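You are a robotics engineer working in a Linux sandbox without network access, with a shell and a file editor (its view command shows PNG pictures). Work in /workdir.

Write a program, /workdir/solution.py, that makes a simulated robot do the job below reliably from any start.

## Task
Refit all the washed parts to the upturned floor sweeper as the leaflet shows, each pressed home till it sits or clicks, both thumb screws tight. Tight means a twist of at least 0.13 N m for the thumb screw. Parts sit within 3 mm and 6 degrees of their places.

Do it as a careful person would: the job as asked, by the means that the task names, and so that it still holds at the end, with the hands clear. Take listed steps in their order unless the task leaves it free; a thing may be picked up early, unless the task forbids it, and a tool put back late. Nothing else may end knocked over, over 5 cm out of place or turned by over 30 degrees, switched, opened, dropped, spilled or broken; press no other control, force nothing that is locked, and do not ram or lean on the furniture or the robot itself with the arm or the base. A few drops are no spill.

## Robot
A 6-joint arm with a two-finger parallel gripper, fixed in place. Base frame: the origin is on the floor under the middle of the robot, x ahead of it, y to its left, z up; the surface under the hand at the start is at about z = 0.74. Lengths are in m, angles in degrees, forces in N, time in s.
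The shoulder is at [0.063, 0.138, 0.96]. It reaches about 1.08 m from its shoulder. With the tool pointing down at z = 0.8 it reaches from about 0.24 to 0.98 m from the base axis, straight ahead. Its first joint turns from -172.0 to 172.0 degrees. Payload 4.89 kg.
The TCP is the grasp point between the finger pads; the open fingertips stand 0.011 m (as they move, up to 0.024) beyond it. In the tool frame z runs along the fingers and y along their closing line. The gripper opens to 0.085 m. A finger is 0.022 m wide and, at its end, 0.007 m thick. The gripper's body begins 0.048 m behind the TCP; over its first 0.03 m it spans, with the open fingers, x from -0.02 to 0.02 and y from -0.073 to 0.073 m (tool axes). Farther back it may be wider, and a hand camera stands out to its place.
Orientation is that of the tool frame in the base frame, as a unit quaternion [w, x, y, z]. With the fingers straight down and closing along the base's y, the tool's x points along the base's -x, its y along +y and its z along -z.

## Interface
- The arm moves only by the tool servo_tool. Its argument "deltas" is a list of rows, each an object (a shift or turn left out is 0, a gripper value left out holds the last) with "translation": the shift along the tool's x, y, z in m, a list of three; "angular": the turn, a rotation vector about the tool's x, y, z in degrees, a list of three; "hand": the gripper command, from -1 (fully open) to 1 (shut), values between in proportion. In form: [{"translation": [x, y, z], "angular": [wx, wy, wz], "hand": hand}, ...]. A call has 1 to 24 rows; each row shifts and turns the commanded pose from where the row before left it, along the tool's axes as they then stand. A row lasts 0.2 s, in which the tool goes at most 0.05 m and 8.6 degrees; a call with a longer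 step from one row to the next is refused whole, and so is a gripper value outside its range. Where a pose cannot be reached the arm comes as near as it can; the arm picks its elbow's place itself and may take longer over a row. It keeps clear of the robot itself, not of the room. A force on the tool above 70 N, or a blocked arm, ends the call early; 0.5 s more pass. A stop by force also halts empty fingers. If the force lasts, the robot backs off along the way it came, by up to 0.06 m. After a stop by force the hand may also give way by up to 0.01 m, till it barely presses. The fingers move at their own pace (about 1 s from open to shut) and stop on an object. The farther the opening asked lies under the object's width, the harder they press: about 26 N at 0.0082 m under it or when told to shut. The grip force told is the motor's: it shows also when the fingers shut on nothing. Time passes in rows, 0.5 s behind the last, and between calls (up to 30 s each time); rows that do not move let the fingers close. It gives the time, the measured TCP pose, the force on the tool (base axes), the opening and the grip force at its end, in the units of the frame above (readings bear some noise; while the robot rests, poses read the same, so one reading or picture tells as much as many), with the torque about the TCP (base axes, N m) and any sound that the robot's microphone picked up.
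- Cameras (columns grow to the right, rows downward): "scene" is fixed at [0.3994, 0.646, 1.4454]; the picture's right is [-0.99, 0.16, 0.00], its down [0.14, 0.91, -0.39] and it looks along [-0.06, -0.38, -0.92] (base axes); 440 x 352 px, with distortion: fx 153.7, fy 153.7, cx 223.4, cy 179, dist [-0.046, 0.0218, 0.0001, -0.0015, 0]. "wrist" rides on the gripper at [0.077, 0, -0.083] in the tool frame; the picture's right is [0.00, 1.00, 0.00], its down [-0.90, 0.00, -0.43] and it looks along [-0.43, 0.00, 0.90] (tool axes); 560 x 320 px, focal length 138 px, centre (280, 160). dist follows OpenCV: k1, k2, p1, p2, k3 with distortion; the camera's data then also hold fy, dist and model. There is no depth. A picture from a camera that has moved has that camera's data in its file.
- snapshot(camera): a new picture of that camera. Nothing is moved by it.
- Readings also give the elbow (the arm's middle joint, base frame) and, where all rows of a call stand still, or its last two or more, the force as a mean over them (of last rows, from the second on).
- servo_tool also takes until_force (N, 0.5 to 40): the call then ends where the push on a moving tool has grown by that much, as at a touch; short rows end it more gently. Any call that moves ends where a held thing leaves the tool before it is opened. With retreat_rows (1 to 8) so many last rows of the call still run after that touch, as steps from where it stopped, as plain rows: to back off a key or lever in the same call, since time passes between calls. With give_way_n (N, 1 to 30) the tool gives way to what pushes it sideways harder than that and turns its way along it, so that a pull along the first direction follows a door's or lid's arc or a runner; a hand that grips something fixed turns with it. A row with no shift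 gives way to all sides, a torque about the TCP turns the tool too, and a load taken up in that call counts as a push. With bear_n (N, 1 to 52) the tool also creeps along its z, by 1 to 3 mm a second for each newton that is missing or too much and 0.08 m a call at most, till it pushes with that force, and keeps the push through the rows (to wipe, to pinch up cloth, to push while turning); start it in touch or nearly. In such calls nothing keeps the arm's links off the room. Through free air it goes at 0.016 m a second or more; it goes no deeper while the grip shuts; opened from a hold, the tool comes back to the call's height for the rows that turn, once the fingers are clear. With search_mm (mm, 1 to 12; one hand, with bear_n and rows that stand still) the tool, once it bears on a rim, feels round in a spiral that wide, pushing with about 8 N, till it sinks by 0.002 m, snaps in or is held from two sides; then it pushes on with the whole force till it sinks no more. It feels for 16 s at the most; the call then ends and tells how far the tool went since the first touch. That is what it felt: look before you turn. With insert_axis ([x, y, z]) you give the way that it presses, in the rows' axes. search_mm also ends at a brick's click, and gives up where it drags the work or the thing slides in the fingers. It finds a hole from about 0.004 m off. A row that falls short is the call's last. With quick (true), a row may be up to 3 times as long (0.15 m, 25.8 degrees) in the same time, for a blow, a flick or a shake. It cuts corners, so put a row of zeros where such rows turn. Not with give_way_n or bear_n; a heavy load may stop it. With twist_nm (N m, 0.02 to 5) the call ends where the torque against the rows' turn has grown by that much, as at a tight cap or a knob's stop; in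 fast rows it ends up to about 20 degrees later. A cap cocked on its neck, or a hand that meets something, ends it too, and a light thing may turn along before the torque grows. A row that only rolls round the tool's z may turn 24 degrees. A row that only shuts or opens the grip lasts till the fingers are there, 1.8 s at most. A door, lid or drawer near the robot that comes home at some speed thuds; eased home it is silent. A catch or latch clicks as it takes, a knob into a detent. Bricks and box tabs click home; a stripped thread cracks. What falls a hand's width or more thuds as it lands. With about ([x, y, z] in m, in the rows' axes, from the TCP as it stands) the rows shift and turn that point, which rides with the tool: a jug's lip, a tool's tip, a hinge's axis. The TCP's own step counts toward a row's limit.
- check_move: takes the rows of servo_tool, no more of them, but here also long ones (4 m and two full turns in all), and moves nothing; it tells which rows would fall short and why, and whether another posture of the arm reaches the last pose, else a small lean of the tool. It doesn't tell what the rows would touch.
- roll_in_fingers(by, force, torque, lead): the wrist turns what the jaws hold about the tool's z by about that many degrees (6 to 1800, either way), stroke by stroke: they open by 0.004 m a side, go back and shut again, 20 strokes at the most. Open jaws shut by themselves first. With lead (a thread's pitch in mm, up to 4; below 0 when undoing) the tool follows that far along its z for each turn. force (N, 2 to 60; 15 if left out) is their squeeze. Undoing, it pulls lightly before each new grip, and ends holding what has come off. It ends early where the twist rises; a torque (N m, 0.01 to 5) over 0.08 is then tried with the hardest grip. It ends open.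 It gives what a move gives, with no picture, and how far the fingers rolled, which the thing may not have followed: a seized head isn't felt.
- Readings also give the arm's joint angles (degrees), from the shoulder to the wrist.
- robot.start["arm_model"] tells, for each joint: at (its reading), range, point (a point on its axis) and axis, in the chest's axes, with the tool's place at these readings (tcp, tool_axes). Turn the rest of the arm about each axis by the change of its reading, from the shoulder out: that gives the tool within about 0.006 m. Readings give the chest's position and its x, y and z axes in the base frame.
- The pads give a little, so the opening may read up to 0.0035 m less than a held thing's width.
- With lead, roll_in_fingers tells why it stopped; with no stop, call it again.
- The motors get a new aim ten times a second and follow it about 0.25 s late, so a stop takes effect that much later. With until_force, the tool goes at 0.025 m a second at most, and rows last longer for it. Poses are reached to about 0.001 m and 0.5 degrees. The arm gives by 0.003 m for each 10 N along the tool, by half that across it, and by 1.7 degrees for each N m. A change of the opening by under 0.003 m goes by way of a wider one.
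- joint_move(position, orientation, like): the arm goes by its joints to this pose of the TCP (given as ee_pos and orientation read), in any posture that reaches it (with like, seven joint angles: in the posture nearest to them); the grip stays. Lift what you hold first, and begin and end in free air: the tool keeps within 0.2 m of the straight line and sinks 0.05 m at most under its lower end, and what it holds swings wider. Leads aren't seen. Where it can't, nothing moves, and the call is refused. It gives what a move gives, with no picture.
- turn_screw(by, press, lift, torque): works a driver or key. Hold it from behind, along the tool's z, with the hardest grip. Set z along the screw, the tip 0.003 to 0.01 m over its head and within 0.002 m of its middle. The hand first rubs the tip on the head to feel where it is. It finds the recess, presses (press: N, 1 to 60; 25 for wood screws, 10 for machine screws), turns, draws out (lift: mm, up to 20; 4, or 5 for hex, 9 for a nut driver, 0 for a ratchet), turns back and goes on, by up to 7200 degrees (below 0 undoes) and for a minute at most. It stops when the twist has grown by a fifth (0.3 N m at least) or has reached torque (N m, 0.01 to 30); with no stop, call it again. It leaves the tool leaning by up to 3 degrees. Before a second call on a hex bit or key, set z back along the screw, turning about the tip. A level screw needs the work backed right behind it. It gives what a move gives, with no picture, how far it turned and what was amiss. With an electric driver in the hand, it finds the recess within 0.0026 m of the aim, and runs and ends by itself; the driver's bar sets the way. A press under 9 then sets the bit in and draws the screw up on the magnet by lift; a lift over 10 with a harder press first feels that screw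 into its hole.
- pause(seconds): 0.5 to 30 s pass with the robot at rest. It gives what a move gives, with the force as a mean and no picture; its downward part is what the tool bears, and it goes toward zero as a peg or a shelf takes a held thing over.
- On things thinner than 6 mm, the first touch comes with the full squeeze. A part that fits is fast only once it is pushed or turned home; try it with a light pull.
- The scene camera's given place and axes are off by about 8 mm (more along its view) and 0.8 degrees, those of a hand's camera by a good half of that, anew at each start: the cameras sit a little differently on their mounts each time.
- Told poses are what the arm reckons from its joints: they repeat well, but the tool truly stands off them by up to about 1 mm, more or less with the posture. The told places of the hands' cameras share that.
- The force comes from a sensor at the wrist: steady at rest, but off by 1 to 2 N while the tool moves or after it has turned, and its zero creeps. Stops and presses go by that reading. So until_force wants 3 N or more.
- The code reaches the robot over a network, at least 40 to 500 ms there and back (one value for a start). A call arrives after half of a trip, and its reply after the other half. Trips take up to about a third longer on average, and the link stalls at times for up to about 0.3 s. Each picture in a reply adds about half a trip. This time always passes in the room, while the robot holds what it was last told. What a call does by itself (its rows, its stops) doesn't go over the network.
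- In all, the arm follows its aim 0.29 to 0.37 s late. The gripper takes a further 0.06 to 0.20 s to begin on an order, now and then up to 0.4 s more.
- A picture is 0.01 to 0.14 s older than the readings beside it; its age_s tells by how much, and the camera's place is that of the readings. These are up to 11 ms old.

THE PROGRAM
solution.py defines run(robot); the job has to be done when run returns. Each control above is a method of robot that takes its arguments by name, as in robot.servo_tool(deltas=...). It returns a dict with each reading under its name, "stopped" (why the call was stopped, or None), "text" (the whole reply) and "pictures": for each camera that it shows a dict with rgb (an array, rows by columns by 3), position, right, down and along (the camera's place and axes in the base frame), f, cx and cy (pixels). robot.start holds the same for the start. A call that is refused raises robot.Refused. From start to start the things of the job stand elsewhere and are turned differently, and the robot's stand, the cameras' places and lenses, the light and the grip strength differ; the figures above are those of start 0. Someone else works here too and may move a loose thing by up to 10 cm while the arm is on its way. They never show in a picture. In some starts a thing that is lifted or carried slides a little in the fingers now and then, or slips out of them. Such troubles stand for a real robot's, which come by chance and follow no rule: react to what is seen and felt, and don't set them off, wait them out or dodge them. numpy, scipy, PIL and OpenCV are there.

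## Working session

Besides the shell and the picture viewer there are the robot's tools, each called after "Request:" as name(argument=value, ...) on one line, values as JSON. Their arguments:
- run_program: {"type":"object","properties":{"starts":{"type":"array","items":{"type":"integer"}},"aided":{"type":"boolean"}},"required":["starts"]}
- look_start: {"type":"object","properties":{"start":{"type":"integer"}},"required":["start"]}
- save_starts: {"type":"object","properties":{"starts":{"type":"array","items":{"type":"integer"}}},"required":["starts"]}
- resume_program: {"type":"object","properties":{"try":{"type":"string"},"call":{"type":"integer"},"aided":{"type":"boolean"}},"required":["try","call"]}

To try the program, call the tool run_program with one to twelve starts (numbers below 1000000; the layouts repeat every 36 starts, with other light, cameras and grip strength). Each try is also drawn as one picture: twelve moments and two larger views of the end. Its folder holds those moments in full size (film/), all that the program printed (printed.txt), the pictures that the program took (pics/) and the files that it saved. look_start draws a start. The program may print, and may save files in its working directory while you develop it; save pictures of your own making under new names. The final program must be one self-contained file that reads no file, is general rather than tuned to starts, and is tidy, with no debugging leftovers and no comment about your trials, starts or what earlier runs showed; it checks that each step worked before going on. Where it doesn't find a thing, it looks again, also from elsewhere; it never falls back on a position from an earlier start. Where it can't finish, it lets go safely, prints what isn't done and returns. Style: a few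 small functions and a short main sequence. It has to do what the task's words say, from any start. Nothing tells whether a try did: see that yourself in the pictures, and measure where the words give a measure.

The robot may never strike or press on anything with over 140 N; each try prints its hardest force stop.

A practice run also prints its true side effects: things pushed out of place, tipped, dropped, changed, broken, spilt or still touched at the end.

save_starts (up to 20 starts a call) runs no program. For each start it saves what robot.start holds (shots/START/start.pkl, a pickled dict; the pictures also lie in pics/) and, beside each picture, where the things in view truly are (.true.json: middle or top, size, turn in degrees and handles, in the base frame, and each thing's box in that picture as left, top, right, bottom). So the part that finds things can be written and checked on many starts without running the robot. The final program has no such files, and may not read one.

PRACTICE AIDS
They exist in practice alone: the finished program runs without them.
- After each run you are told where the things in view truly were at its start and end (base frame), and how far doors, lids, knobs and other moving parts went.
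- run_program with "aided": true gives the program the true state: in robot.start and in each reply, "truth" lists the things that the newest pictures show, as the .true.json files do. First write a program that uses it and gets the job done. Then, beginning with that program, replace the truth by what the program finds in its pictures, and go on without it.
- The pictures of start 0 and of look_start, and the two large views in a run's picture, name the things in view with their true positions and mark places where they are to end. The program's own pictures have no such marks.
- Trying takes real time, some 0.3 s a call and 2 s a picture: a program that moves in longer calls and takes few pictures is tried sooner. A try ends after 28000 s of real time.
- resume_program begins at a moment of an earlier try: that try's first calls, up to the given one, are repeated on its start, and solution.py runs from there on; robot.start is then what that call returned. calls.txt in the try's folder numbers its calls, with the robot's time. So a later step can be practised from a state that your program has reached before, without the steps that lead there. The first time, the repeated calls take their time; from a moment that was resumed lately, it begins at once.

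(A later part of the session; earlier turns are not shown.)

View /workdir/runs/018_start6/film.png

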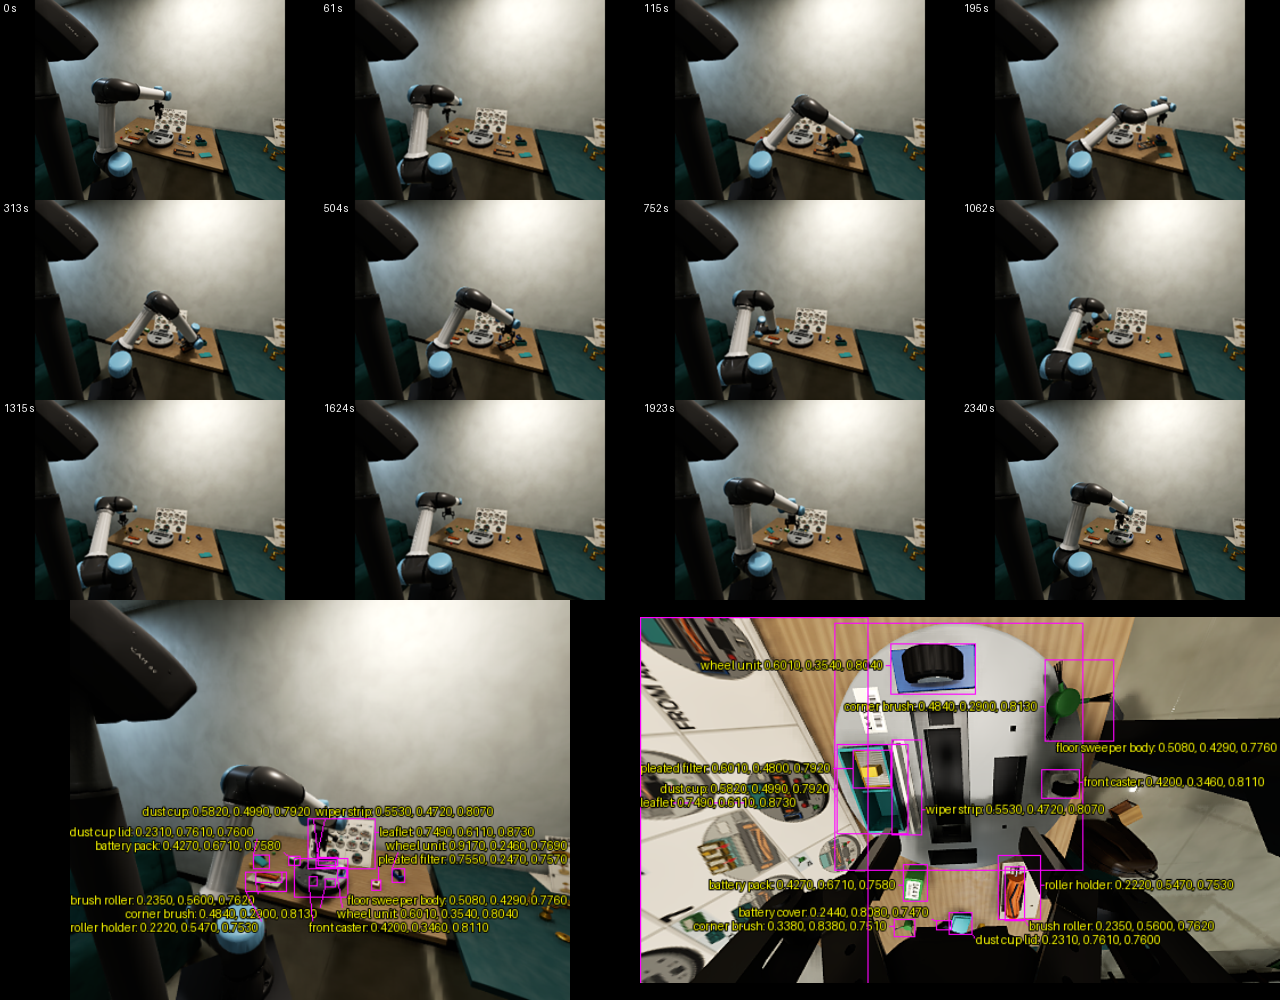

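```bash
cd /workdir && for k in guard wiper lid cover; do ./sm 018_start6 $k | head -30; done; ./lg runs/018_start10 | tail -40 | cut -c1-170
```

```text
#81 recheck 0.0 [0 0 0 0 0 0] TRUE [-240.3 476.8 25.] yaw 8.9 tilt 29 foot -66
#81 TROUBLE it is no longer where it was
#89 recheck 0.0 [0 0 0 0 0 0] TRUE [-240.3 476.8 25.] yaw 8.9 tilt 29 foot -66
#111 found 0 0.7 [686.9 205.7 740 0 0 171.0] TRUE [-6.7 3.7 25.] yaw -0.1 tilt 29 foot -66
#115 recheck 0.9 [-6.3 -0.3 12.5 -24. 0.1 0.2] TRUE [-0.4 -1.3 13.] yaw -0.3 tilt 29 foot -66
#115 grip 276.1 False [0 0 21.9 0 0 180] [589.4 170.3 740 0 0 135.]
#118 TROUBLE stopped in row 2: the held thing left the tool
#125 recheck 0.9 [-2.4 2.5 2.3 1.2 -4.4 8.7] TRUE [-0.7 -1.2 11.7] yaw -0.1 tilt 29 foot -66
#129 recheck 1.1 [-0.0 -1.8 -2.4 -7. 0.3 0.0] TRUE [-0.7 -1.1 14.1] yaw -0.0 tilt 29 foot -66
#129 TROUBLE there is no way to hold it
#136 recheck 0.9 [-0.1 1.4 2.3 6.6 -0.1 -0.0] TRUE [-0.5 -1.1 12.] yaw -0.0 tilt 29 foot -66
#140 recheck 1.1 [0.1 -1.6 -1.8 -6.7 0.1 0.1] TRUE [-0.7 -1.1 13.8] yaw -0.1 tilt 29 foot -66
#140 TROUBLE there is no way to hold it
#147 recheck 0.9 [-0.2 1.3 2.1 6.6 -0.2 -0.1] TRUE [-0.4 -1.1 11.9] yaw -0.0 tilt 29 foot -66
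#151 recheck 1.1 [0.0 -1.4 -2.3 -6.4 0.2 0.1] TRUE [-0.6 -1.3 14.2] yaw -0.0 tilt 29 foot -66
#151 TROUBLE there is no way to hold it
#158 recheck 0.9 [0.1 1.1 2.6 6.4 -0.1 -0.0] TRUE [-0.7 -1.1 11.7] yaw -0.0 tilt 29 foot -66
#162 recheck 1.1 [-0.1 -1.5 -2.4 -6.7 0.1 0.1] TRUE [-0.6 -1.2 14.1] yaw -0.1 tilt 29 foot -66
#162 TROUBLE there is no way to hold it
#169 recheck 0.9 [-0.1 1.2 2.7 6.7 -0.1 -0.2] TRUE [-0.5 -1.1 11.6] yaw 0.0 tilt 29 foot -66
#173 recheck 1.1 [0.2 -1.4 -2.3 -6.7 0.2 0.1] TRUE [-0.7 -1.3 13.9] yaw -0.0 tilt 29 foot -66
#173 TROUBLE there is no way to hold it
#180 recheck 0.9 [0.0 1.2 2.4 6.7 -0.2 -0.1] TRUE [-0.7 -1.1 11.7] yaw -0.0 tilt 29 foot -66
#184 recheck 1.1 [-0.2 -1.5 -2.6 -6.5 0.2 0.1] TRUE [-0.5 -1.2 14.3] yaw -0.0 tilt 29 foot -66
#184 TROUBLE there is no way to hold it
#191 recheck 0.9 [-0.0 1.3 2.5 6.6 -0.2 -0.0] TRUE [-0.4 -1.2 12.] yaw -0.1 tilt 29 foot -66
#195 recheck 1.1 [0.1 -1.8 -1.8 -7.1 0.1 0.1] TRUE [-0.6 -1.1 13.8] yaw -0.2 tilt 29 foot -66
#195 TROUBLE there is no way to hold it
#202 recheck 0.9 [-0.0 1.5 1.9 7.2 0.0 -0.1] TRUE [-0.5 -1.1 12.1] yaw -0.0 tilt 29 foot -66
#206 recheck 1.1 [-0.0 -1.6 -2.0 -6.8 0.1 0.1] TRUE [-0.6 -1.2 14.1] yaw -0.0 tilt 29 foot -66
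#236 recheck 1.1 [-0.3 0.0 0.2 0 0.5 -0.1] TRUE [-0.7 1. 12.6] yaw 0.2 tilt 90 foot -62
#236 grip 478.1 False [7.5 17.8 8.8 32.9 113.6 90.4] [92.2 700.7 799.6 74.1 -74.1 65.9]
#238 TROUBLE something is in the way of the fingers
#245 recheck 0.9 [-1.0 0.0 0.2 0 -0.0 0.0] TRUE [-0.6 1. 12.4] yaw 0.3 tilt 90 foot -62
#249 recheck 1.0 [-0.1 -0.0 -0.2 0 -0.1 0.0] TRUE [-0.4 1. 12.6] yaw 0.4 tilt 90 foot -62
#249 grip 478.1 False [-7.5 17.8 8.8 32.9 -113.6 -90.4] [98.8 684.8 799.6 -107.4 44.5 95.5]
#251 TROUBLE something is in the way of the fingers
#258 recheck 1.0 [-0.5 0.0 0.3 0 0.0 -0.0] TRUE [-0.9 0.9 12.2] yaw 0.3 tilt 90 foot -62
#262 recheck 1.0 [-0.1 -0.0 -0.2 0 0.1 -0.0] TRUE [-0.8 1. 12.4] yaw 0.2 tilt 90 foot -62
#262 grip 501.9 False [7.5 17.8 8.8 32.9 113.6 90.4] [92.2 700.7 799.6 74.1 -74.1 65.9]
#264 TROUBLE something is in the way of the fingers
#271 recheck 1.0 [0.1 -0.0 -0.3 0 -0.9 0.2] TRUE [-0.7 0.8 11.8] yaw 0.1 tilt 91 foot -62
#275 recheck 1.2 [-0.2 -0.0 -0.3 0 -0.3 0.0] TRUE [-0.4 0.9 12.1] yaw 0.5 tilt 91 foot -62
#275 grip 501.9 False [-7.5 17.8 8.8 32.9 -113.6 -90.4] [98.8 684.8 799.6 -107.4 44.5 95.5]
#287 recheck 1.4 [0.1 -0.0 -0.8 -9.0 0 -1.0] TRUE [0.2 -0.7 12.3] yaw 2.0 tilt 97 foot -64
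#287 grip 211.6 False [-10.9 0 23.0 -76.0 0 163.1] [92.2 691.4 740 0 0 180]
#302 recheck 0.9 [3.0 0.5 0 0 0 0.1] TRUE [-0.8 -1.2 13.] yaw 0.1 tilt 0 foot -62
#302 grip 0.1 True [0 0 38.2 0 0 180] [0 63. -8. 0 0 180]
#308 slid [-0.5 0.1 0 0 0 0.1] TRUE [-0.7 -0.7 12.9] yaw 0.3 tilt 0 foot 14
#316 proud [-0.0] snap
#320 grip cup 0.1 True [0 0 53.8 0 0 180] [0 102. -32. 0 0 180]
#487 recheck 1.1 [1.1 2.1 0 0 0 2.3] TRUE [-2.6 1.3 20] yaw 2.1 tilt 166 foot -62
#487 grip 0.1 True [0 0 25.8 0 0 0] [0 102. 8. 0 0 0]
#489 TROUBLE something is in the way of the fingers
#496 recheck 1.1 [-1.4 -0.8 0 0 0 -0.6] TRUE [-0.8 0.7 20] yaw 1.8 tilt 166 foot -62
#500 recheck 1.1 [2.2 -0.0 0 0 0 -0.7] TRUE [-3.1 0.7 20] yaw 2.6 tilt 166 foot -62
#500 grip 2.0 True [0 0 25.8 0 0 180] [0 102. 8. 0 0 180]
#502 TROUBLE something is in the way of the fingers
#510 recheck 1.0 [-2.3 -1.1 0 0 0 -0.2] TRUE [-0.7 1.8 20] yaw 2.8 tilt 166 foot -62
#514 recheck 1.2 [0.7 0.3 0 0 0 0.0] TRUE [-1.4 1.5 20] yaw 2.7 tilt 166 foot -62
#514 grip 29.1 True [0 0 25.8 0 0 0] [0 102. 8. 0 0 0]
#516 TROUBLE something is in the way of the fingers
#523 recheck 1.1 [-2.5 -2.5 0 0 0 -1.9] TRUE [-0.8 2.6 20] yaw 3.7 tilt 167 foot -62
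#527 recheck 1.2 [0.8 0.7 0 0 0 0.8] TRUE [-1.6 1.9 20] yaw 2.8 tilt 167 foot -62
#527 grip 31.0 True [0 0 25.8 0 0 180] [0 102. 8. 0 0 180]
#530 TROUBLE something is in the way of the fingers
#538 recheck 1.1 [-2.3 -0.7 0 0 0 -2.0] TRUE [-1.1 1.2 20] yaw 2.8 tilt 167 foot -62
#542 recheck 1.0 [3.1 1.7 0 0 0 1.9] TRUE [-4.2 -0.3 20] yaw 0.9 tilt 167 foot -62
#542 grip 58.1 True [0 0 25.8 0 0 0] [0 102. 8. 0 0 0]
#544 TROUBLE something is in the way of the fingers
#551 recheck 1.0 [-3.2 -3.0 0 0 0 -3.3] TRUE [-1.2 2.6 20] yaw 3.2 tilt 167 foot -62
#555 recheck 1.2 [0.6 0.9 0 0 0 0.8] TRUE [-1.8 1.6 20] yaw 2.3 tilt 167 foot -62
#555 grip 60.2 True [0 0 25.8 0 0 180] [0 102. 8. 0 0 180]
#558 TROUBLE something is in the way of the fingers
#566 recheck 1.0 [-0.7 -1.4 0 0 0 -0.7] TRUE [-0.6 1.7 20] yaw 3.0 tilt 167 foot -62
#570 recheck 1.2 [0.5 0.2 0 0 0 0.5] TRUE [-1.2 1.5 20] yaw 2.5 tilt 167 foot -62
#570 grip 87.1 True [2.7 0 25.6 0 10 0] [0 102. 8. 0 0 0]
#572 TROUBLE something is in the way of the fingers
#579 recheck 1.1 [-2.0 -2.7 0 0 0 -2.6] TRUE [-1.4 1.9 20] yaw 4.1 tilt 167 foot -62
#583 recheck 1.2 [0.2 0.5 0 0 0 0.9] TRUE [-1.6 1.3 20] yaw 3.2 tilt 167 foot -62
#583 grip 89.2 True [-2.7 0 25.6 -15.6 0 179.3] [0 102. 8. 0 0 180]
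#631 recheck 0.0 [0 0 0 0 0 0] TRUE [175.7 -63. 7.] yaw -47.7 tilt 0 foot -62
#631 TROUBLE it is no longer where it was
#638 recheck 0.0 [0 0 0 0 0 0] TRUE [175.7 -63. 7.] yaw -47.7 tilt 0 foot -62
 #80 servo 24 p [562.5 405.4 851.7] F [-4. -0.7 -3.3] w 72.1 g 36.1 
 #81 servo 3 p [562.7 405.1 838.8] F [-3.7 -0.6 -2.3] w 72.1 g 36.5 
 #82 snap t=142
hand [0.47 0.31 0.32 0.31 0.32 0.38 0.27]
slid [0.69 -0.11 0. 0. 0. 0.13] TRUE [-0.2 0.3 14.] yaw -0.6 tilt 2 foot 13
track 0.97 [0.13 -0.19 -0.01 0. -0. -0.06]
 #83 servo 2 p [562.6 405.3 828.9] F [-3.5 -0.5 -1.8] w 72.1 g 36.6 
 #84 servo 7 {until_force: 5} p [562.7 405.3 818.5] F [-0.9 0.7 0.2] w 72.1 g 36.1 
end 1.5 off [-0.47 0.15 -1.76 0.15 0.07 -0.19]
 #85 servo 2 p [562.9 405.7 817.6] F [-0.1 0.1 0.] w 76.8 g 0.0 
 #86 servo 3 p [562.4 405.5 862.5] F [0.3 0.3 -1.3] w 76.8 g 0.0 
 #87 servo 2 p [562.4 405.5 862.5] F [0.5 -0.2 -1.] w 0.0 g 26.1 
 #88 servo 3 p [504.7 463.5 856.9] F [0.1 -0.4 -0.7] w 0.0 g 26.6 
 #89 servo 7 {until_force: 20} p [504.8 463.8 844.2] F [-0.5 0.1 1.3] w 0.0 g 27.1 STOP7 {heard: snap}
 #90 servo 2 p [504.5 464. 856.3] F [-0.6 0.8 -0.4] w 0.0 g 26.4 
 #91 servo 5 p [620.9 346.6 856.7] F [-0.2 0.4 -0.1] w 0.0 g 26.9 
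 #92 servo 7 {until_force: 20} p [620.7 346.9 844.2] F [-0.5 -0.6 2.4] w 0.0 g 26.1 STOP7 
 #93 servo 2 p [620.5 346.8 856.1] F [0.1 -0.2 -0.2] w 0.0 g 26.6 
proud [0.21 0.21] snap
 #94 servo 16 p [863.9 55.3 855.6] F [3.2 0.5 1.1] w 85.3 g 0.1 
 #95 snap t=158
 #96 servo 18 p [863.8 55.3 855.6] F [-0.1 0. -0.2] w 85.3 g 0.0 
 #97 snap t=160
recheck wiper 1.19 [0.23 0.14 -0. 0. 0. 0.1] TRUE [0.9 -1.3 13.] yaw -0.2 tilt 0 foot -62
grip wiper 0.06 True [0. -0. 38.25 0. -0. 180.] [-0. 63. -8. -0. 0. 180.]
 #98 servo 5 p [862.6 55.7 833.8] F [-0.2 -0.1 0.1] w 14.4 g 0.0 
 #99 servo 13 {until_force: 6} p [863.5 55.5 779.] F [0.1 -0.1 -0.5] w 14.4 g 0.1 
 #100 servo 2 p [863.5 55.5 778.9] F [0. 0.2 -0.7] w 4.0 g 32.9 
in hand -0.25 0.65
 #101 servo 4 p [863. 54.4 833.2] F [0. -0.3 -0.5] w 0.0 g 28.2 
UPSET FAILED it sits askew in the fingers
 #102 servo 6 p [863. 54.4 832.9] F [0. 0. -0.8] w 0.0 g 27.2 STOP2: the held thing left the tool 
 #103 servo 24 {until_force: 4} p [863. 54.5 764.] F [0.1 0.4 1.6] w 0.0 g 27.4 STOP20 
 #104 servo 2 p [862.9 54.4 764.4] F [-0.1 0.1 1.4] w 10.0 g 0.1 
 #105 servo 3 p [862.2 54.8 843.7] F [-0.4 -0.4 0.] w 10.0 g 0.1 
 #106 servo 2 p [862.2 54.8 843.9] F [-0.4 0.1 0.1] w 85.3 g 0.0 
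 #107 servo 18 p [551.4 393.9 910.] F [2.7 -0.1 1.6] w 85.3 g 0.0 
 #108 snap t=173
 #109 servo 16 p [550.9 394. 910.2] F [5.5 0.2 2.6] w 85.3 g 0.0 
 #110 snap t=175
```

```bash
cd /workdir && ./lg runs/018_start6 | awk '/^ #236/,/^ #300/' | grep -v snap | cut -c1-150 | head -70; for k in cup filter caster wheel brush; do ./sm 018_start6 $k | head -12; done; ./lg runs/018_start6 | grep -i upset; ./show 018_start6 51 55 57
```

```text
recheck wiper 1.13 [-0.39 0.05 0.23 0. 0.54 -0.13] TRUE [-0.7 1. 12.6] yaw 0.2 tilt 90 foot -62
grip wiper 478.14 False [7.52 17.82 8.89 32.91 113.69 90.43] [92.23 700.79 799.65 74.19 -74.19 65.98]
 #237 servo 10 p [83.6 680.9 818.9] F [-3.3 1.7 -1.9] w 36.0 g 0.0 
 #238 servo 13 {until_force: 6} p [84.8 680.8 773.8] F [-0.4 0.1 0.7] w 36.0 g 0.1 STOP13 
TROUBLE something is in the way of the fingers
 #239 servo 6 p [84.6 680.4 798.6] F [0.1 0.1 -0.4] w 36.0 g 0.1 
 #240 servo 22 p [107.7 697.9 929.9] F [-1.2 0.7 -0.6] w 85.3 g 0.1 
 #242 servo 15 p [87.5 678.6 930.4] F [0.1 0.4 0.2] w 85.3 g 0.1 
 #244 servo 15 p [67.9 699.4 929.5] F [1.6 -1.1 0.7] w 85.3 g 0.1 
recheck wiper 0.97 [-1.04 0.05 0.21 -0. -0.06 0.02] TRUE [-0.6 1. 12.4] yaw 0.3 tilt 90 foot -62
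===== wiper [96.27 689.53 747.9 79.31 -78.32 -62.03]
 #246 servo 6 p [87. 689.8 855.4] F [2.1 -1.1 1.4] w 85.3 g 0.1 
 #248 servo 18 p [86.8 689.8 855.7] F [0. 0. 0.] w 85.3 g 0.0 
recheck wiper 1.05 [-0.17 -0.06 -0.25 0. -0.1 0.02] TRUE [-0.4 1. 12.6] yaw 0.4 tilt 90 foot -62
grip wiper 478.14 False [-7.52 17.82 8.89 32.91 -113.69 -90.43] [98.84 684.82 799.65 -107.46 44.51 95.56]
 #250 servo 10 p [84. 697. 818.4] F [0. 0.4 1.1] w 35.7 g 0.0 
 #251 servo 13 {until_force: 6} p [84.6 697.2 772.7] F [-0.1 -0.5 0.4] w 35.7 g 0.0 STOP13 
TROUBLE something is in the way of the fingers
 #252 servo 6 p [84.3 697.2 797.6] F [-0.3 -0.2 -0.9] w 35.7 g 0.0 
 #253 servo 22 p [108.8 699.4 930.] F [-1.4 0.1 -1.4] w 85.3 g 0.0 
 #255 servo 15 p [87.3 679.8 929.9] F [0.4 -0.1 -0.6] w 85.3 g 0.0 
 #257 servo 15 p [68. 700.8 929.9] F [1.8 -1.5 0.] w 85.3 g 0.1 
recheck wiper 1.03 [-0.51 0.09 0.39 -0. 0.09 -0.02] TRUE [-0.9 0.9 12.2] yaw 0.3 tilt 90 foot -62
===== wiper [96.13 690.21 747.9 79.31 -78.33 -62.04]
 #259 servo 6 p [87.6 690.5 855.3] F [2.1 -1.1 0.5] w 85.3 g 0.2 
 #261 servo 18 p [87.5 690.5 855.5] F [-0.4 -0.2 -0.5] w 85.3 g 0.0 
recheck wiper 1.08 [-0.16 -0.05 -0.21 0. 0.12 -0.03] TRUE [-0.8 1. 12.4] yaw 0.2 tilt 90 foot -62
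grip wiper 501.99 False [7.52 17.82 8.89 32.91 113.69 90.43] [92.23 700.79 799.65 74.19 -74.19 65.98]
 #263 servo 12 p [85.7 682.9 817.9] F [-0.2 -0.4 -0.8] w 48.1 g 0.1 
 #264 servo 12 {until_force: 6} p [85.8 682.6 772.2] F [-0.1 -0.2 -0.1] w 48.1 g 0.1 STOP12 
TROUBLE something is in the way of the fingers
 #265 servo 6 p [85.9 683. 797.] F [-0.1 -0.3 -0.7] w 48.4 g 0.0 
 #266 servo 20 p [107.1 699.4 930.4] F [-0.7 0.4 -0.8] w 85.3 g 0.0 
 #268 servo 15 p [87. 680.5 930.7] F [0.5 0.3 0.3] w 85.3 g 0.2 
 #270 servo 15 p [67.6 701.1 930.5] F [1.8 -0.9 1.] w 85.3 g 0.0 
recheck wiper 1.07 [0.1 -0.07 -0.3 -0. -0.93 0.22] TRUE [-0.7 0.8 11.8] yaw 0.1 tilt 91 foot -62
===== wiper [96.65 690.28 747.9 78.85 -79.02 -62.58]
 #272 servo 6 p [87. 690.8 854.9] F [2. -1.3 1.5] w 85.3 g 0.0 
 #274 servo 18 p [87. 690.8 855.1] F [-0.1 0.1 0.6] w 85.3 g 0.0 
recheck wiper 1.2 [-0.24 -0.07 -0.3 0. -0.33 0.08] TRUE [-0.4 0.9 12.1] yaw 0.5 tilt 91 foot -62
grip wiper 501.97 False [-7.52 17.82 8.89 32.91 -113.69 -90.43] [98.84 684.82 799.65 -107.46 44.51 95.56]
 #276 servo 12 p [86.2 697.7 818.1] F [0.1 -0.6 0.8] w 48.1 g 0.0 
 #277 servo 12 {until_force: 6} p [86.2 697.7 763.5] F [0.4 -0.3 0.1] w 48.4 g 0.1 
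 #278 servo 2 p [86. 698. 765.1] F [-0.2 0.1 4.9] w 26.1 g 40.8 
in hand -1.29 1.44
 #279 servo 4 p [86.3 698. 817.3] F [0.2 0.4 -0.9] w 26.1 g 40.4 
 #280 servo 23 p [78.1 677.5 830.7] F [0.5 0.9 -0.3] w 26.1 g 40.5 {heard: thud}
 #281 servo 12 {until_force: 4} p [78.3 677.5 806.5] F [0.4 0.5 0.8] w 26.1 g 40.6 STOP12 
 #282 servo 2 p [78.3 677.5 806.6] F [0.2 0.2 -0.6] w 48.1 g 0.0 
 #283 servo 3 p [78.2 677.5 861.1] F [0.1 0.1 -1.] w 48.1 g 0.1 
===== wiper [98.82 684.84 799.65 -107.39 44.6 95.5]
 #284 servo 15 p [91.8 691.2 898.] F [0.4 -1. -0.3] w 84.7 g 0.1 
 #286 servo 18 p [91.8 691.6 897.9] F [-0.9 -0.1 -0.9] w 84.7 g 0.0 
recheck wiper 1.4 [0.1 -0.05 -0.82 -9.05 -0. -1.07] TRUE [0.2 -0.7 12.3] yaw 2.0 tilt 97 foot -64
grip wiper 211.63 False [-10.96 0. 23.03 -76.07 0. 163.14] [92.23 691.44 740. 0. 0. 180.]
 #288 servo 24 p [83.3 696.8 900.] F [1.8 0. 0.4] w 22.3 g 0.0 
 #289 servo 12 p [79.8 698.9 862.9] F [2.9 -0.2 1.] w 22.3 g 0.0 
 #290 servo 13 {until_force: 6} p [80.5 698.5 807.7] F [0.1 -0.2 0.] w 22.3 g 0.1 
 #291 servo 2 p [80.5 698.5 807.8] F [-0.4 -0.2 0.4] w 11.9 g 40.6 
in hand 0.3 -0.38
 #292 servo 4 p [80. 698.1 862.8] F [-0.2 -0.1 -1.] w 11.9 g 40.8 
 #293 servo 24 p [103.1 691.3 830.9] F [-1.4 -2.9 -0.4] w 11.9 g 40.8 
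 #294 servo 3 p [103. 691.3 787.1] F [-1.3 -2.9 -0.4] w 11.9 g 41.0 
 #295 servo 12 {until_force: 4} p [103.1 691.3 764.8] F [-0.6 -0.1 0.5] w 11.9 g 40.9 STOP11 
 #296 servo 2 p [103.1 691.4 764.9] F [-0.7 -0.2 0.] w 21.5 g 0.1 
 #297 servo 3 p [103. 691.7 819.5] F [-0.8 0.2 -0.7] w 21.5 g 0.0 
===== wiper [92.16 691.37 740. -0. -0. 179.8]
 #298 servo 24 p [92.2 691.4 854.7] F [-2.2 3. -1.3] w 85.3 g 0.0 
 #299 servo 2 p [92.1 691.4 854.5] F [-2.4 2.9 -1.6] w 85.3 g 0.0 
#339 recheck 1.2 [-0.1 -0.0 0 0 0 -0.2] TRUE [0.9 -0.2 22.] yaw 0.2 tilt 0 foot -62
#339 grip 0.1 True [0 0 53.8 0 0 0] [0 102. -32. 0 0 0]
#344 TROUBLE stopped in row 20: the held thing left the tool
#351 recheck 0.0 [1.0 4.7 0 0 0 1.0] TRUE [-101.5 18.1 -40] yaw 27.0 tilt 0 foot -62
#351 found 1 1.0 [363.8 585.9 784. 177.9 27.3 0] TRUE [0.4 -0.9 22.] yaw -0.5 tilt 0 foot -62
#355 recheck 0.9 [-1.4 -20.8 19. -90 -0.4 0.4] TRUE [2. -3. 19.9] yaw 0.1 tilt 0 foot -62
#355 grip 383.0 False [-3.2 17.6 22. -87.7 -23.5 23.5] [92.2 708.2 795. 69.2 69.2 -69.2]
#368 recheck 1.0 [0 -4.9 -0.9 -0.8 0 0] TRUE [0 3.5 22.4] yaw 62.2 tilt 90 foot -62
#368 grip 230.9 False [-10.2 0 50.1 -61.5 0 169.1] [92.2 691.4 740 0 0 180]
#383 recheck 1.3 [0.8 -18.6 25. 0.3 -127.1 -127.1] TRUE [1.1 0 20.5] yaw -0.4 tilt 90 foot -62
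#383 grip 377.6 False [-3.2 17.6 22. -87.7 -23.5 23.5] [92.2 708.2 795. 69.2 69.2 -69.2]
#396 recheck 1.2 [0 -0.3 1.4 -0.3 0 0] TRUE [0 -0.1 21.2] yaw 74.8 tilt 90 foot -62
#450 recheck 0.9 [-1.1 0.0 0 0 0 -102.3] TRUE [0.4 1. 17.] yaw 0.3 tilt 0 foot -62
#450 grip 0.0 True [0 0 47.3 0 0 90] [26.6 102. -28. 0 0 0]
#456 slid [0.0 -0.1 0 0 0 -0.0] TRUE [0.3 1.3 18.] yaw 0.2 tilt 0 foot 28
#464 proud [-0.0] 
#716 recheck 1.2 [-0.4 0 -0.1 0 1.4 0] TRUE [1.9 0 20.6] yaw -0.1 tilt 90 foot -62
#716 grip 195.2 False [0 -14.2 31.9 39.0 -39.0 83.7] [389.0 735.1 740 0 0 0]
#729 recheck 1.4 [3.3 4.1 0 0 0 5.9] TRUE [1. 0.8 21.] yaw 0.1 tilt 0 foot -62
#729 grip 0.1 True [0 0 38.5 0 0 90] [0 -121. -12. 0 0 0]
#735 slid [0.0 0.3 0 0 0 0] TRUE [0 0.4 20.9] yaw 0.2 tilt 0 foot 15
#743 proud [-0.3] snap
#751 recheck 1.2 [-0.2 0.1 0 0 0 0.1] TRUE [-0.3 -0.3 29.] yaw -0.8 tilt 0 foot -62
#751 grip 0.1 True [0 0 43.4 0 0 -90] [118. 16. -28. 0 0 180]
#757 slid [0.0 -0.2 0 0 0 -0.0] TRUE [-0.2 -0.7 29.6] yaw 0.3 tilt 0 foot 14
#765 proud [-0.0] snap
#773 recheck 1.0 [0.0 -0.2 0 0 0 -0.0] TRUE [6. 3.3 11.] yaw -60.0 tilt 0 foot -62
#773 grip 0.1 True [0 -7.7 28. 0 0 -90] [84. -106. 0 0 0 -120]
#779 slid [0.0 2.9 0 0 0 0] TRUE [5.8 1.1 10.9] yaw -57.5 tilt 0 foot 24
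#788 proud [-0.0] snap
upset guard 128.8
upset filter 164.13
upset lid 176.35
UPSET FAILED it is no longer where it was
upset caster 105.02
upset wheel 356.08
upset brush 1000000.0Traceback (most recent call last):
  File "<stdin>", line 2, in <module>
  File "/workdir/dev/lib.py", line 27, in runview
    d=pickle.load(open(f'{run}/v{n:03d}.pkl','rb')); r=d['last']; w,x,y,z=r['orientation']
                  ~~~~^^^^^^^^^^^^^^^^^^^^^^^^^^^^
FileNotFoundError: [Errno 2] No such file or directory: '018_start6/v051.pkl'
```

View /workdir/tmp/a.png

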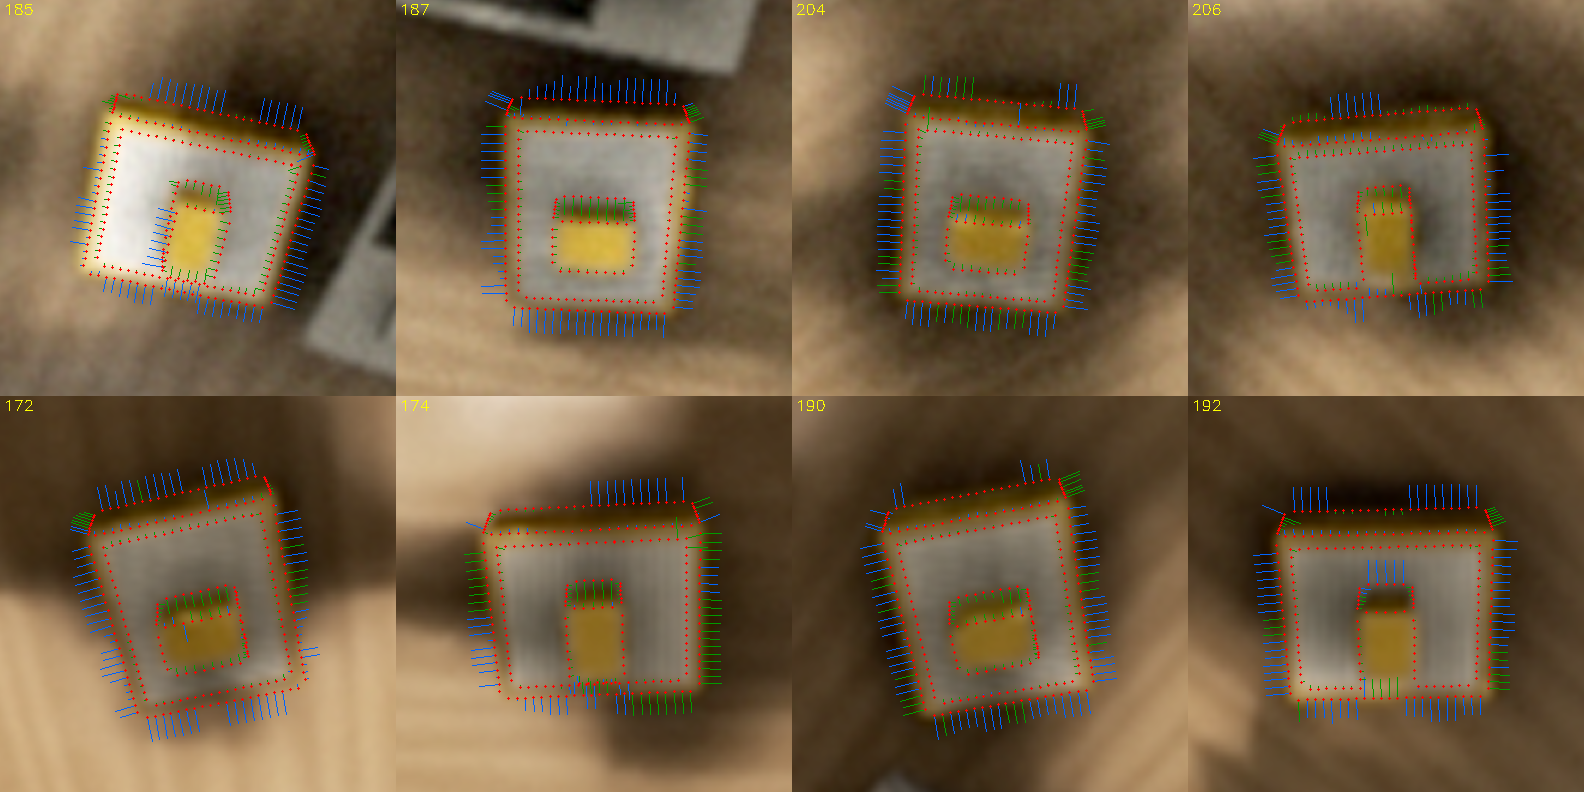

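```bash
cd /workdir && ./show runs/018_start6 51 57 236 275 368 383
```

```text
(no output)
```

View /workdir/tmp/a.png

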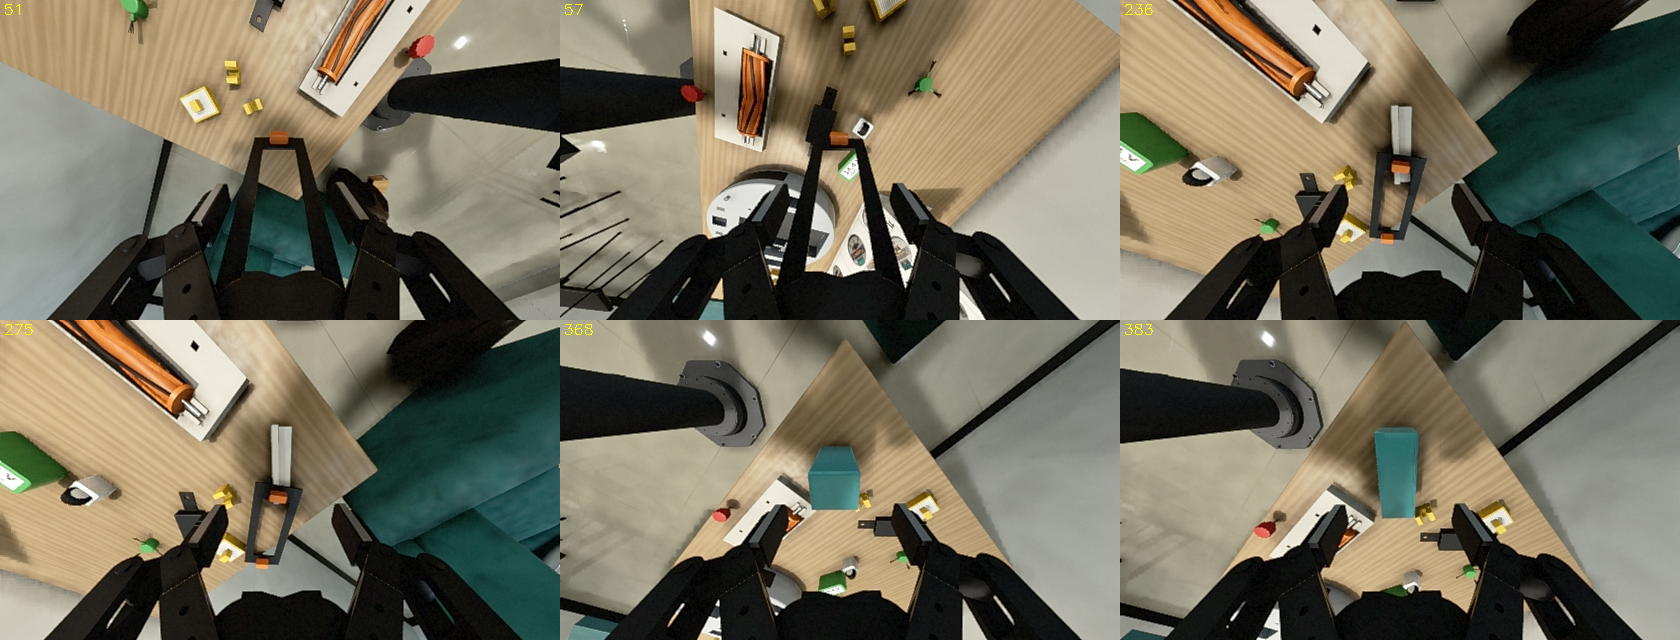

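```bash
cd /workdir && ./show runs/018_start6 347 349 351 353 355 366; cat dev/lib.py; ./sm 018_start6 cup
```

```text
import glob,pickle,sys,json,time,os
src='\n\n'.join(open(f).read() for f in sorted(glob.glob('/workdir/src/*.py')))
open('/workdir/tmp/_all.py','w').write(src)
exec(compile(src,'/workdir/tmp/_all.py','exec'))
np.set_printoptions(precision=2,suppress=True,linewidth=170)
NAMES={'roller bearing':'bearing','brush roller':'roller','battery pack':'battery','battery cover':'cover','pleated filter':'filter','wheel unit':'wheel','corner brush':'brush','thumb screw':'screw','roller guard':'guard','wiper strip':'wiper','front caster':'caster','dust cup':'cup','dust cup lid':'lid'}
def vec(T): return np.r_[T[:3,3],turn_of(T)]
def mkview(d,mount):
    t=d['told']
    v=View(dict(rgb=d['rgb'],right=t[:3,0],down=t[:3,1],along=t[:3,2],position=t[:3,3]/1000,f=d['f'],cx=280,cy=160),mount,d['tool'],d.get('opening',85.))
    v.tag=d.get('tag'); v.truth=d.get('truth'); return v
def true_pose(t):
    k=NAMES.get(t['name'])
    if k is None or t['tilt']>4: return k,None
    c=np.array(t['centre'])*1000
    T=pose(c[0],c[1],c[2] if k=='roller' else t['foot_top_z'][0]*1000,rz=t['yaw'])
    if k=='brush': T=T@pose(y=6)
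    return k,T
def surveys():
    for f in sorted(glob.glob('/workdir/runs/009_*/survey.pkl')):
        d=pickle.load(open(f,'rb')); d['name']=f.split('/')[-2]; L=Lens(); L.mount=d['mount']; d['lens']=L; d['views']=[mkview(v,L) for v in d['views']]; L.tint=tint_of(d['body'],d['views'][:6])
        yield d
def log(*a):
    if os.environ.get('V'): print(*[round(float(x),2) if isinstance(x,(float,np.floating)) else x for x in a])
import re
def runview(run,n,lens):
    d=pickle.load(open(f'{run}/v{n:03d}.pkl','rb')); r=d['last']; w,x,y,z=r['orientation']
    T=pose(*1000*np.array(r['ee_pos']),*Rotation.from_quat([x,y,z,w]).as_rotvec(degrees=True))
    v=View(d['pic'],lens,T,r['grip_width']*1000); v.truth=d['truth']; v.n=n; return v
def runcal(run):
    l=[l for l in open(run+'/log.txt') if l.startswith('sweeper')][-1]
    a=[np.array(x.split(),float) for x in re.findall(r'\[([^]]*)\]',l)]
    L=Lens(); L.mount=pose(*a[1]); B=pose(*a[0]); L.tint=a[2] if len(a)>2 else tint_of(B,[runview(run,n,L) for n in (2,6,8,10,12)]); return L,B
def mosaic(ims,n,out='/workdir/tmp/a.png'):
    ims=list(ims)+[np.zeros_like(ims[0])]*(-len(ims)%n)
    cv2.imwrite(out,np.vstack([np.hstack(ims[i:i+n]) for i in range(0,len(ims),n)]))
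def crop(v,c=(280,160),w=110,h=80,k=3,gamma=.7,pts=()):
    im=(255*(v.rgb/255.)**gamma).astype('u1')[...,::-1]
    M=np.array([[k,0,(w-c[0])*k],[0,k,(h-c[1])*k]],float)
    im=cv2.warpAffine(im,M,(int(2*w*k),int(2*h*k)),flags=cv2.INTER_CUBIC)
    for P,col in pts:
        for q in P@M[:,:2].T+M[:,2]:
            if 0<=q[0]<im.shape[1]-1 and 0<=q[1]<im.shape[0]-1: im[int(q[1]+.5),int(q[0]+.5)]=col
    cv2.putText(im,str(getattr(v,'n','')),(3,14),0,.5,(0,255,255)); return im
def notes(tag,pat='runs/01[4-9]_*',kinds=None):
    for run in sorted(glob.glob('/workdir/'+pat)):
        if not os.path.exists(run+'/log.txt'): continue
        L,B=runcal(run)
        for f in sorted(glob.glob(f'{run}/{tag}*.pkl')):
            d=pickle.load(open(f,'rb')); n=int(re.findall(r'\d+',f)[-1])
            if kinds and d['kind'] not in kinds: continue
            d.update(run=run,n=n,lens=L,view=runview(run,n,L),B=B); yield d
def edges(v,shape,T,others=()): return visible_edges(shape,T,v,others)[1]
def bench_at(run,n,L=None):
    f=[f for f in sorted(glob.glob(run+'/state*.pkl')) if int(re.findall(r'\d+',f)[-1])<=n][-1]; d=pickle.load(open(f,'rb'))
    b=Bench.__new__(Bench); b.held=None; b.parts=[]; b.hunches=[]
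    for k,T,s,fit in d['parts']: p=Part(k,T,s); p.fitted=fit; b.parts.append(p)
    for k in('sweeper','leaflet','table','outline'): setattr(b,k,d[k])
    return b
def true_of(v,kind,T):
    ts=[t for t in v.truth or [] if NAMES.get(t['name'])==kind]
    return min(ts,key=lambda t:norm(np.array(t['centre'])*1000-T[:3,3])) if ts else None
def snaps(run): return sorted(int(re.findall(r'\d+',f)[-1]) for f in glob.glob(run+'/v*.pkl'))
def all_truth(V):
    ts={}
    for v in V:
        for t in v.truth or []: ts[(t['name'],tuple(np.round(t['centre'],2)))]=t
    return list(ts.values())
def truth(*a): return ''
NAMES['roller holder']='tray'
def err(p,ts):
    k=p.kind; ts=[t for t in ts if NAMES.get(t['name'])==k]
    if not ts: return None
    t=min(ts,key=lambda t:norm(np.array(t['centre'])*1000-p.centre)); c=SHAPES[k].corners; mid=(c.min(0)+c.max(0))/2
    e=apply(inv(p.T),np.array(t['centre'])*1000)-mid
    if k=='brush': e=np.array([norm(e[:2]+mid[:2])-6,0,e[2]])
    if k=='tray': e=e*(1,.5,0)
    yaw=0 if k in('screw','brush') or t['tilt']>30 and k!='roller' else wrap(t['yaw']-yaw_of(p.T),180)
    return e,yaw,np.degrees(np.arccos(np.clip(p.T[2,2],-1,1)))-(t['tilt'] if k!='roller' or t['tilt']<9 else 0)
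def odd(p,ts,lim=2.6):
    r=err(p,ts)
    if r is None: return f'| {p.kind}? {p.score:.2f}' if p.doubt>-.15 else ''
    e,y,t=r
    return f'| {p.kind} {p.score:.2f} {e.round().astype(int)} y{y:.0f} t{t:.0f}' if norm(e)>lim or abs(y)>1.5*lim or abs(t)>lim or p.doubt>-.08 else ''
#339 recheck 1.2 [-0.1 -0.0 0 0 0 -0.2] TRUE [0.9 -0.2 22.] yaw 0.2 tilt 0 foot -62
#339 grip 0.1 True [0 0 53.8 0 0 0] [0 102. -32. 0 0 0]
#344 TROUBLE stopped in row 20: the held thing left the tool
#351 recheck 0.0 [1.0 4.7 0 0 0 1.0] TRUE [-101.5 18.1 -40] yaw 27.0 tilt 0 foot -62
#351 found 1 1.0 [363.8 585.9 784. 177.9 27.3 0] TRUE [0.4 -0.9 22.] yaw -0.5 tilt 0 foot -62
#355 recheck 0.9 [-1.4 -20.8 19. -90 -0.4 0.4] TRUE [2. -3. 19.9] yaw 0.1 tilt 0 foot -62
#355 grip 383.0 False [-3.2 17.6 22. -87.7 -23.5 23.5] [92.2 708.2 795. 69.2 69.2 -69.2]
#368 recheck 1.0 [0 -4.9 -0.9 -0.8 0 0] TRUE [0 3.5 22.4] yaw 62.2 tilt 90 foot -62
#368 grip 230.9 False [-10.2 0 50.1 -61.5 0 169.1] [92.2 691.4 740 0 0 180]
#383 recheck 1.3 [0.8 -18.6 25. 0.3 -127.1 -127.1] TRUE [1.1 0 20.5] yaw -0.4 tilt 90 foot -62
#383 grip 377.6 False [-3.2 17.6 22. -87.7 -23.5 23.5] [92.2 708.2 795. 69.2 69.2 -69.2]
#396 recheck 1.2 [0 -0.3 1.4 -0.3 0 0] TRUE [0 -0.1 21.2] yaw 74.8 tilt 90 foot -62
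#396 grip 230.9 False [-12.1 0 48.2 -76.0 0 163.1] [92.2 691.4 740 0 0 180]
#400 TROUBLE stopped in row 4: the held thing left the tool
#407 recheck 0.9 [55. 16.1 29.2 125.3 -4.0 -125.3] TRUE [1. -0.6 22.] yaw -0.5 tilt 0 foot -62
#411 recheck 1.2 [-0.3 -0.2 0 0 0 -0.2] TRUE [1.4 -0.3 22.] yaw -0.2 tilt 0 foot -62
#411 grip 0.1 True [0 0 53.8 0 0 0] [0 102. -32. 0 0 0]
#418 slid [0.4 -0.4 -1.4 0.0 0 0.1] TRUE [-0.2 1. 23.4] yaw 0.4 tilt 0 foot 14
#426 proud [-0.0] popsnap
```

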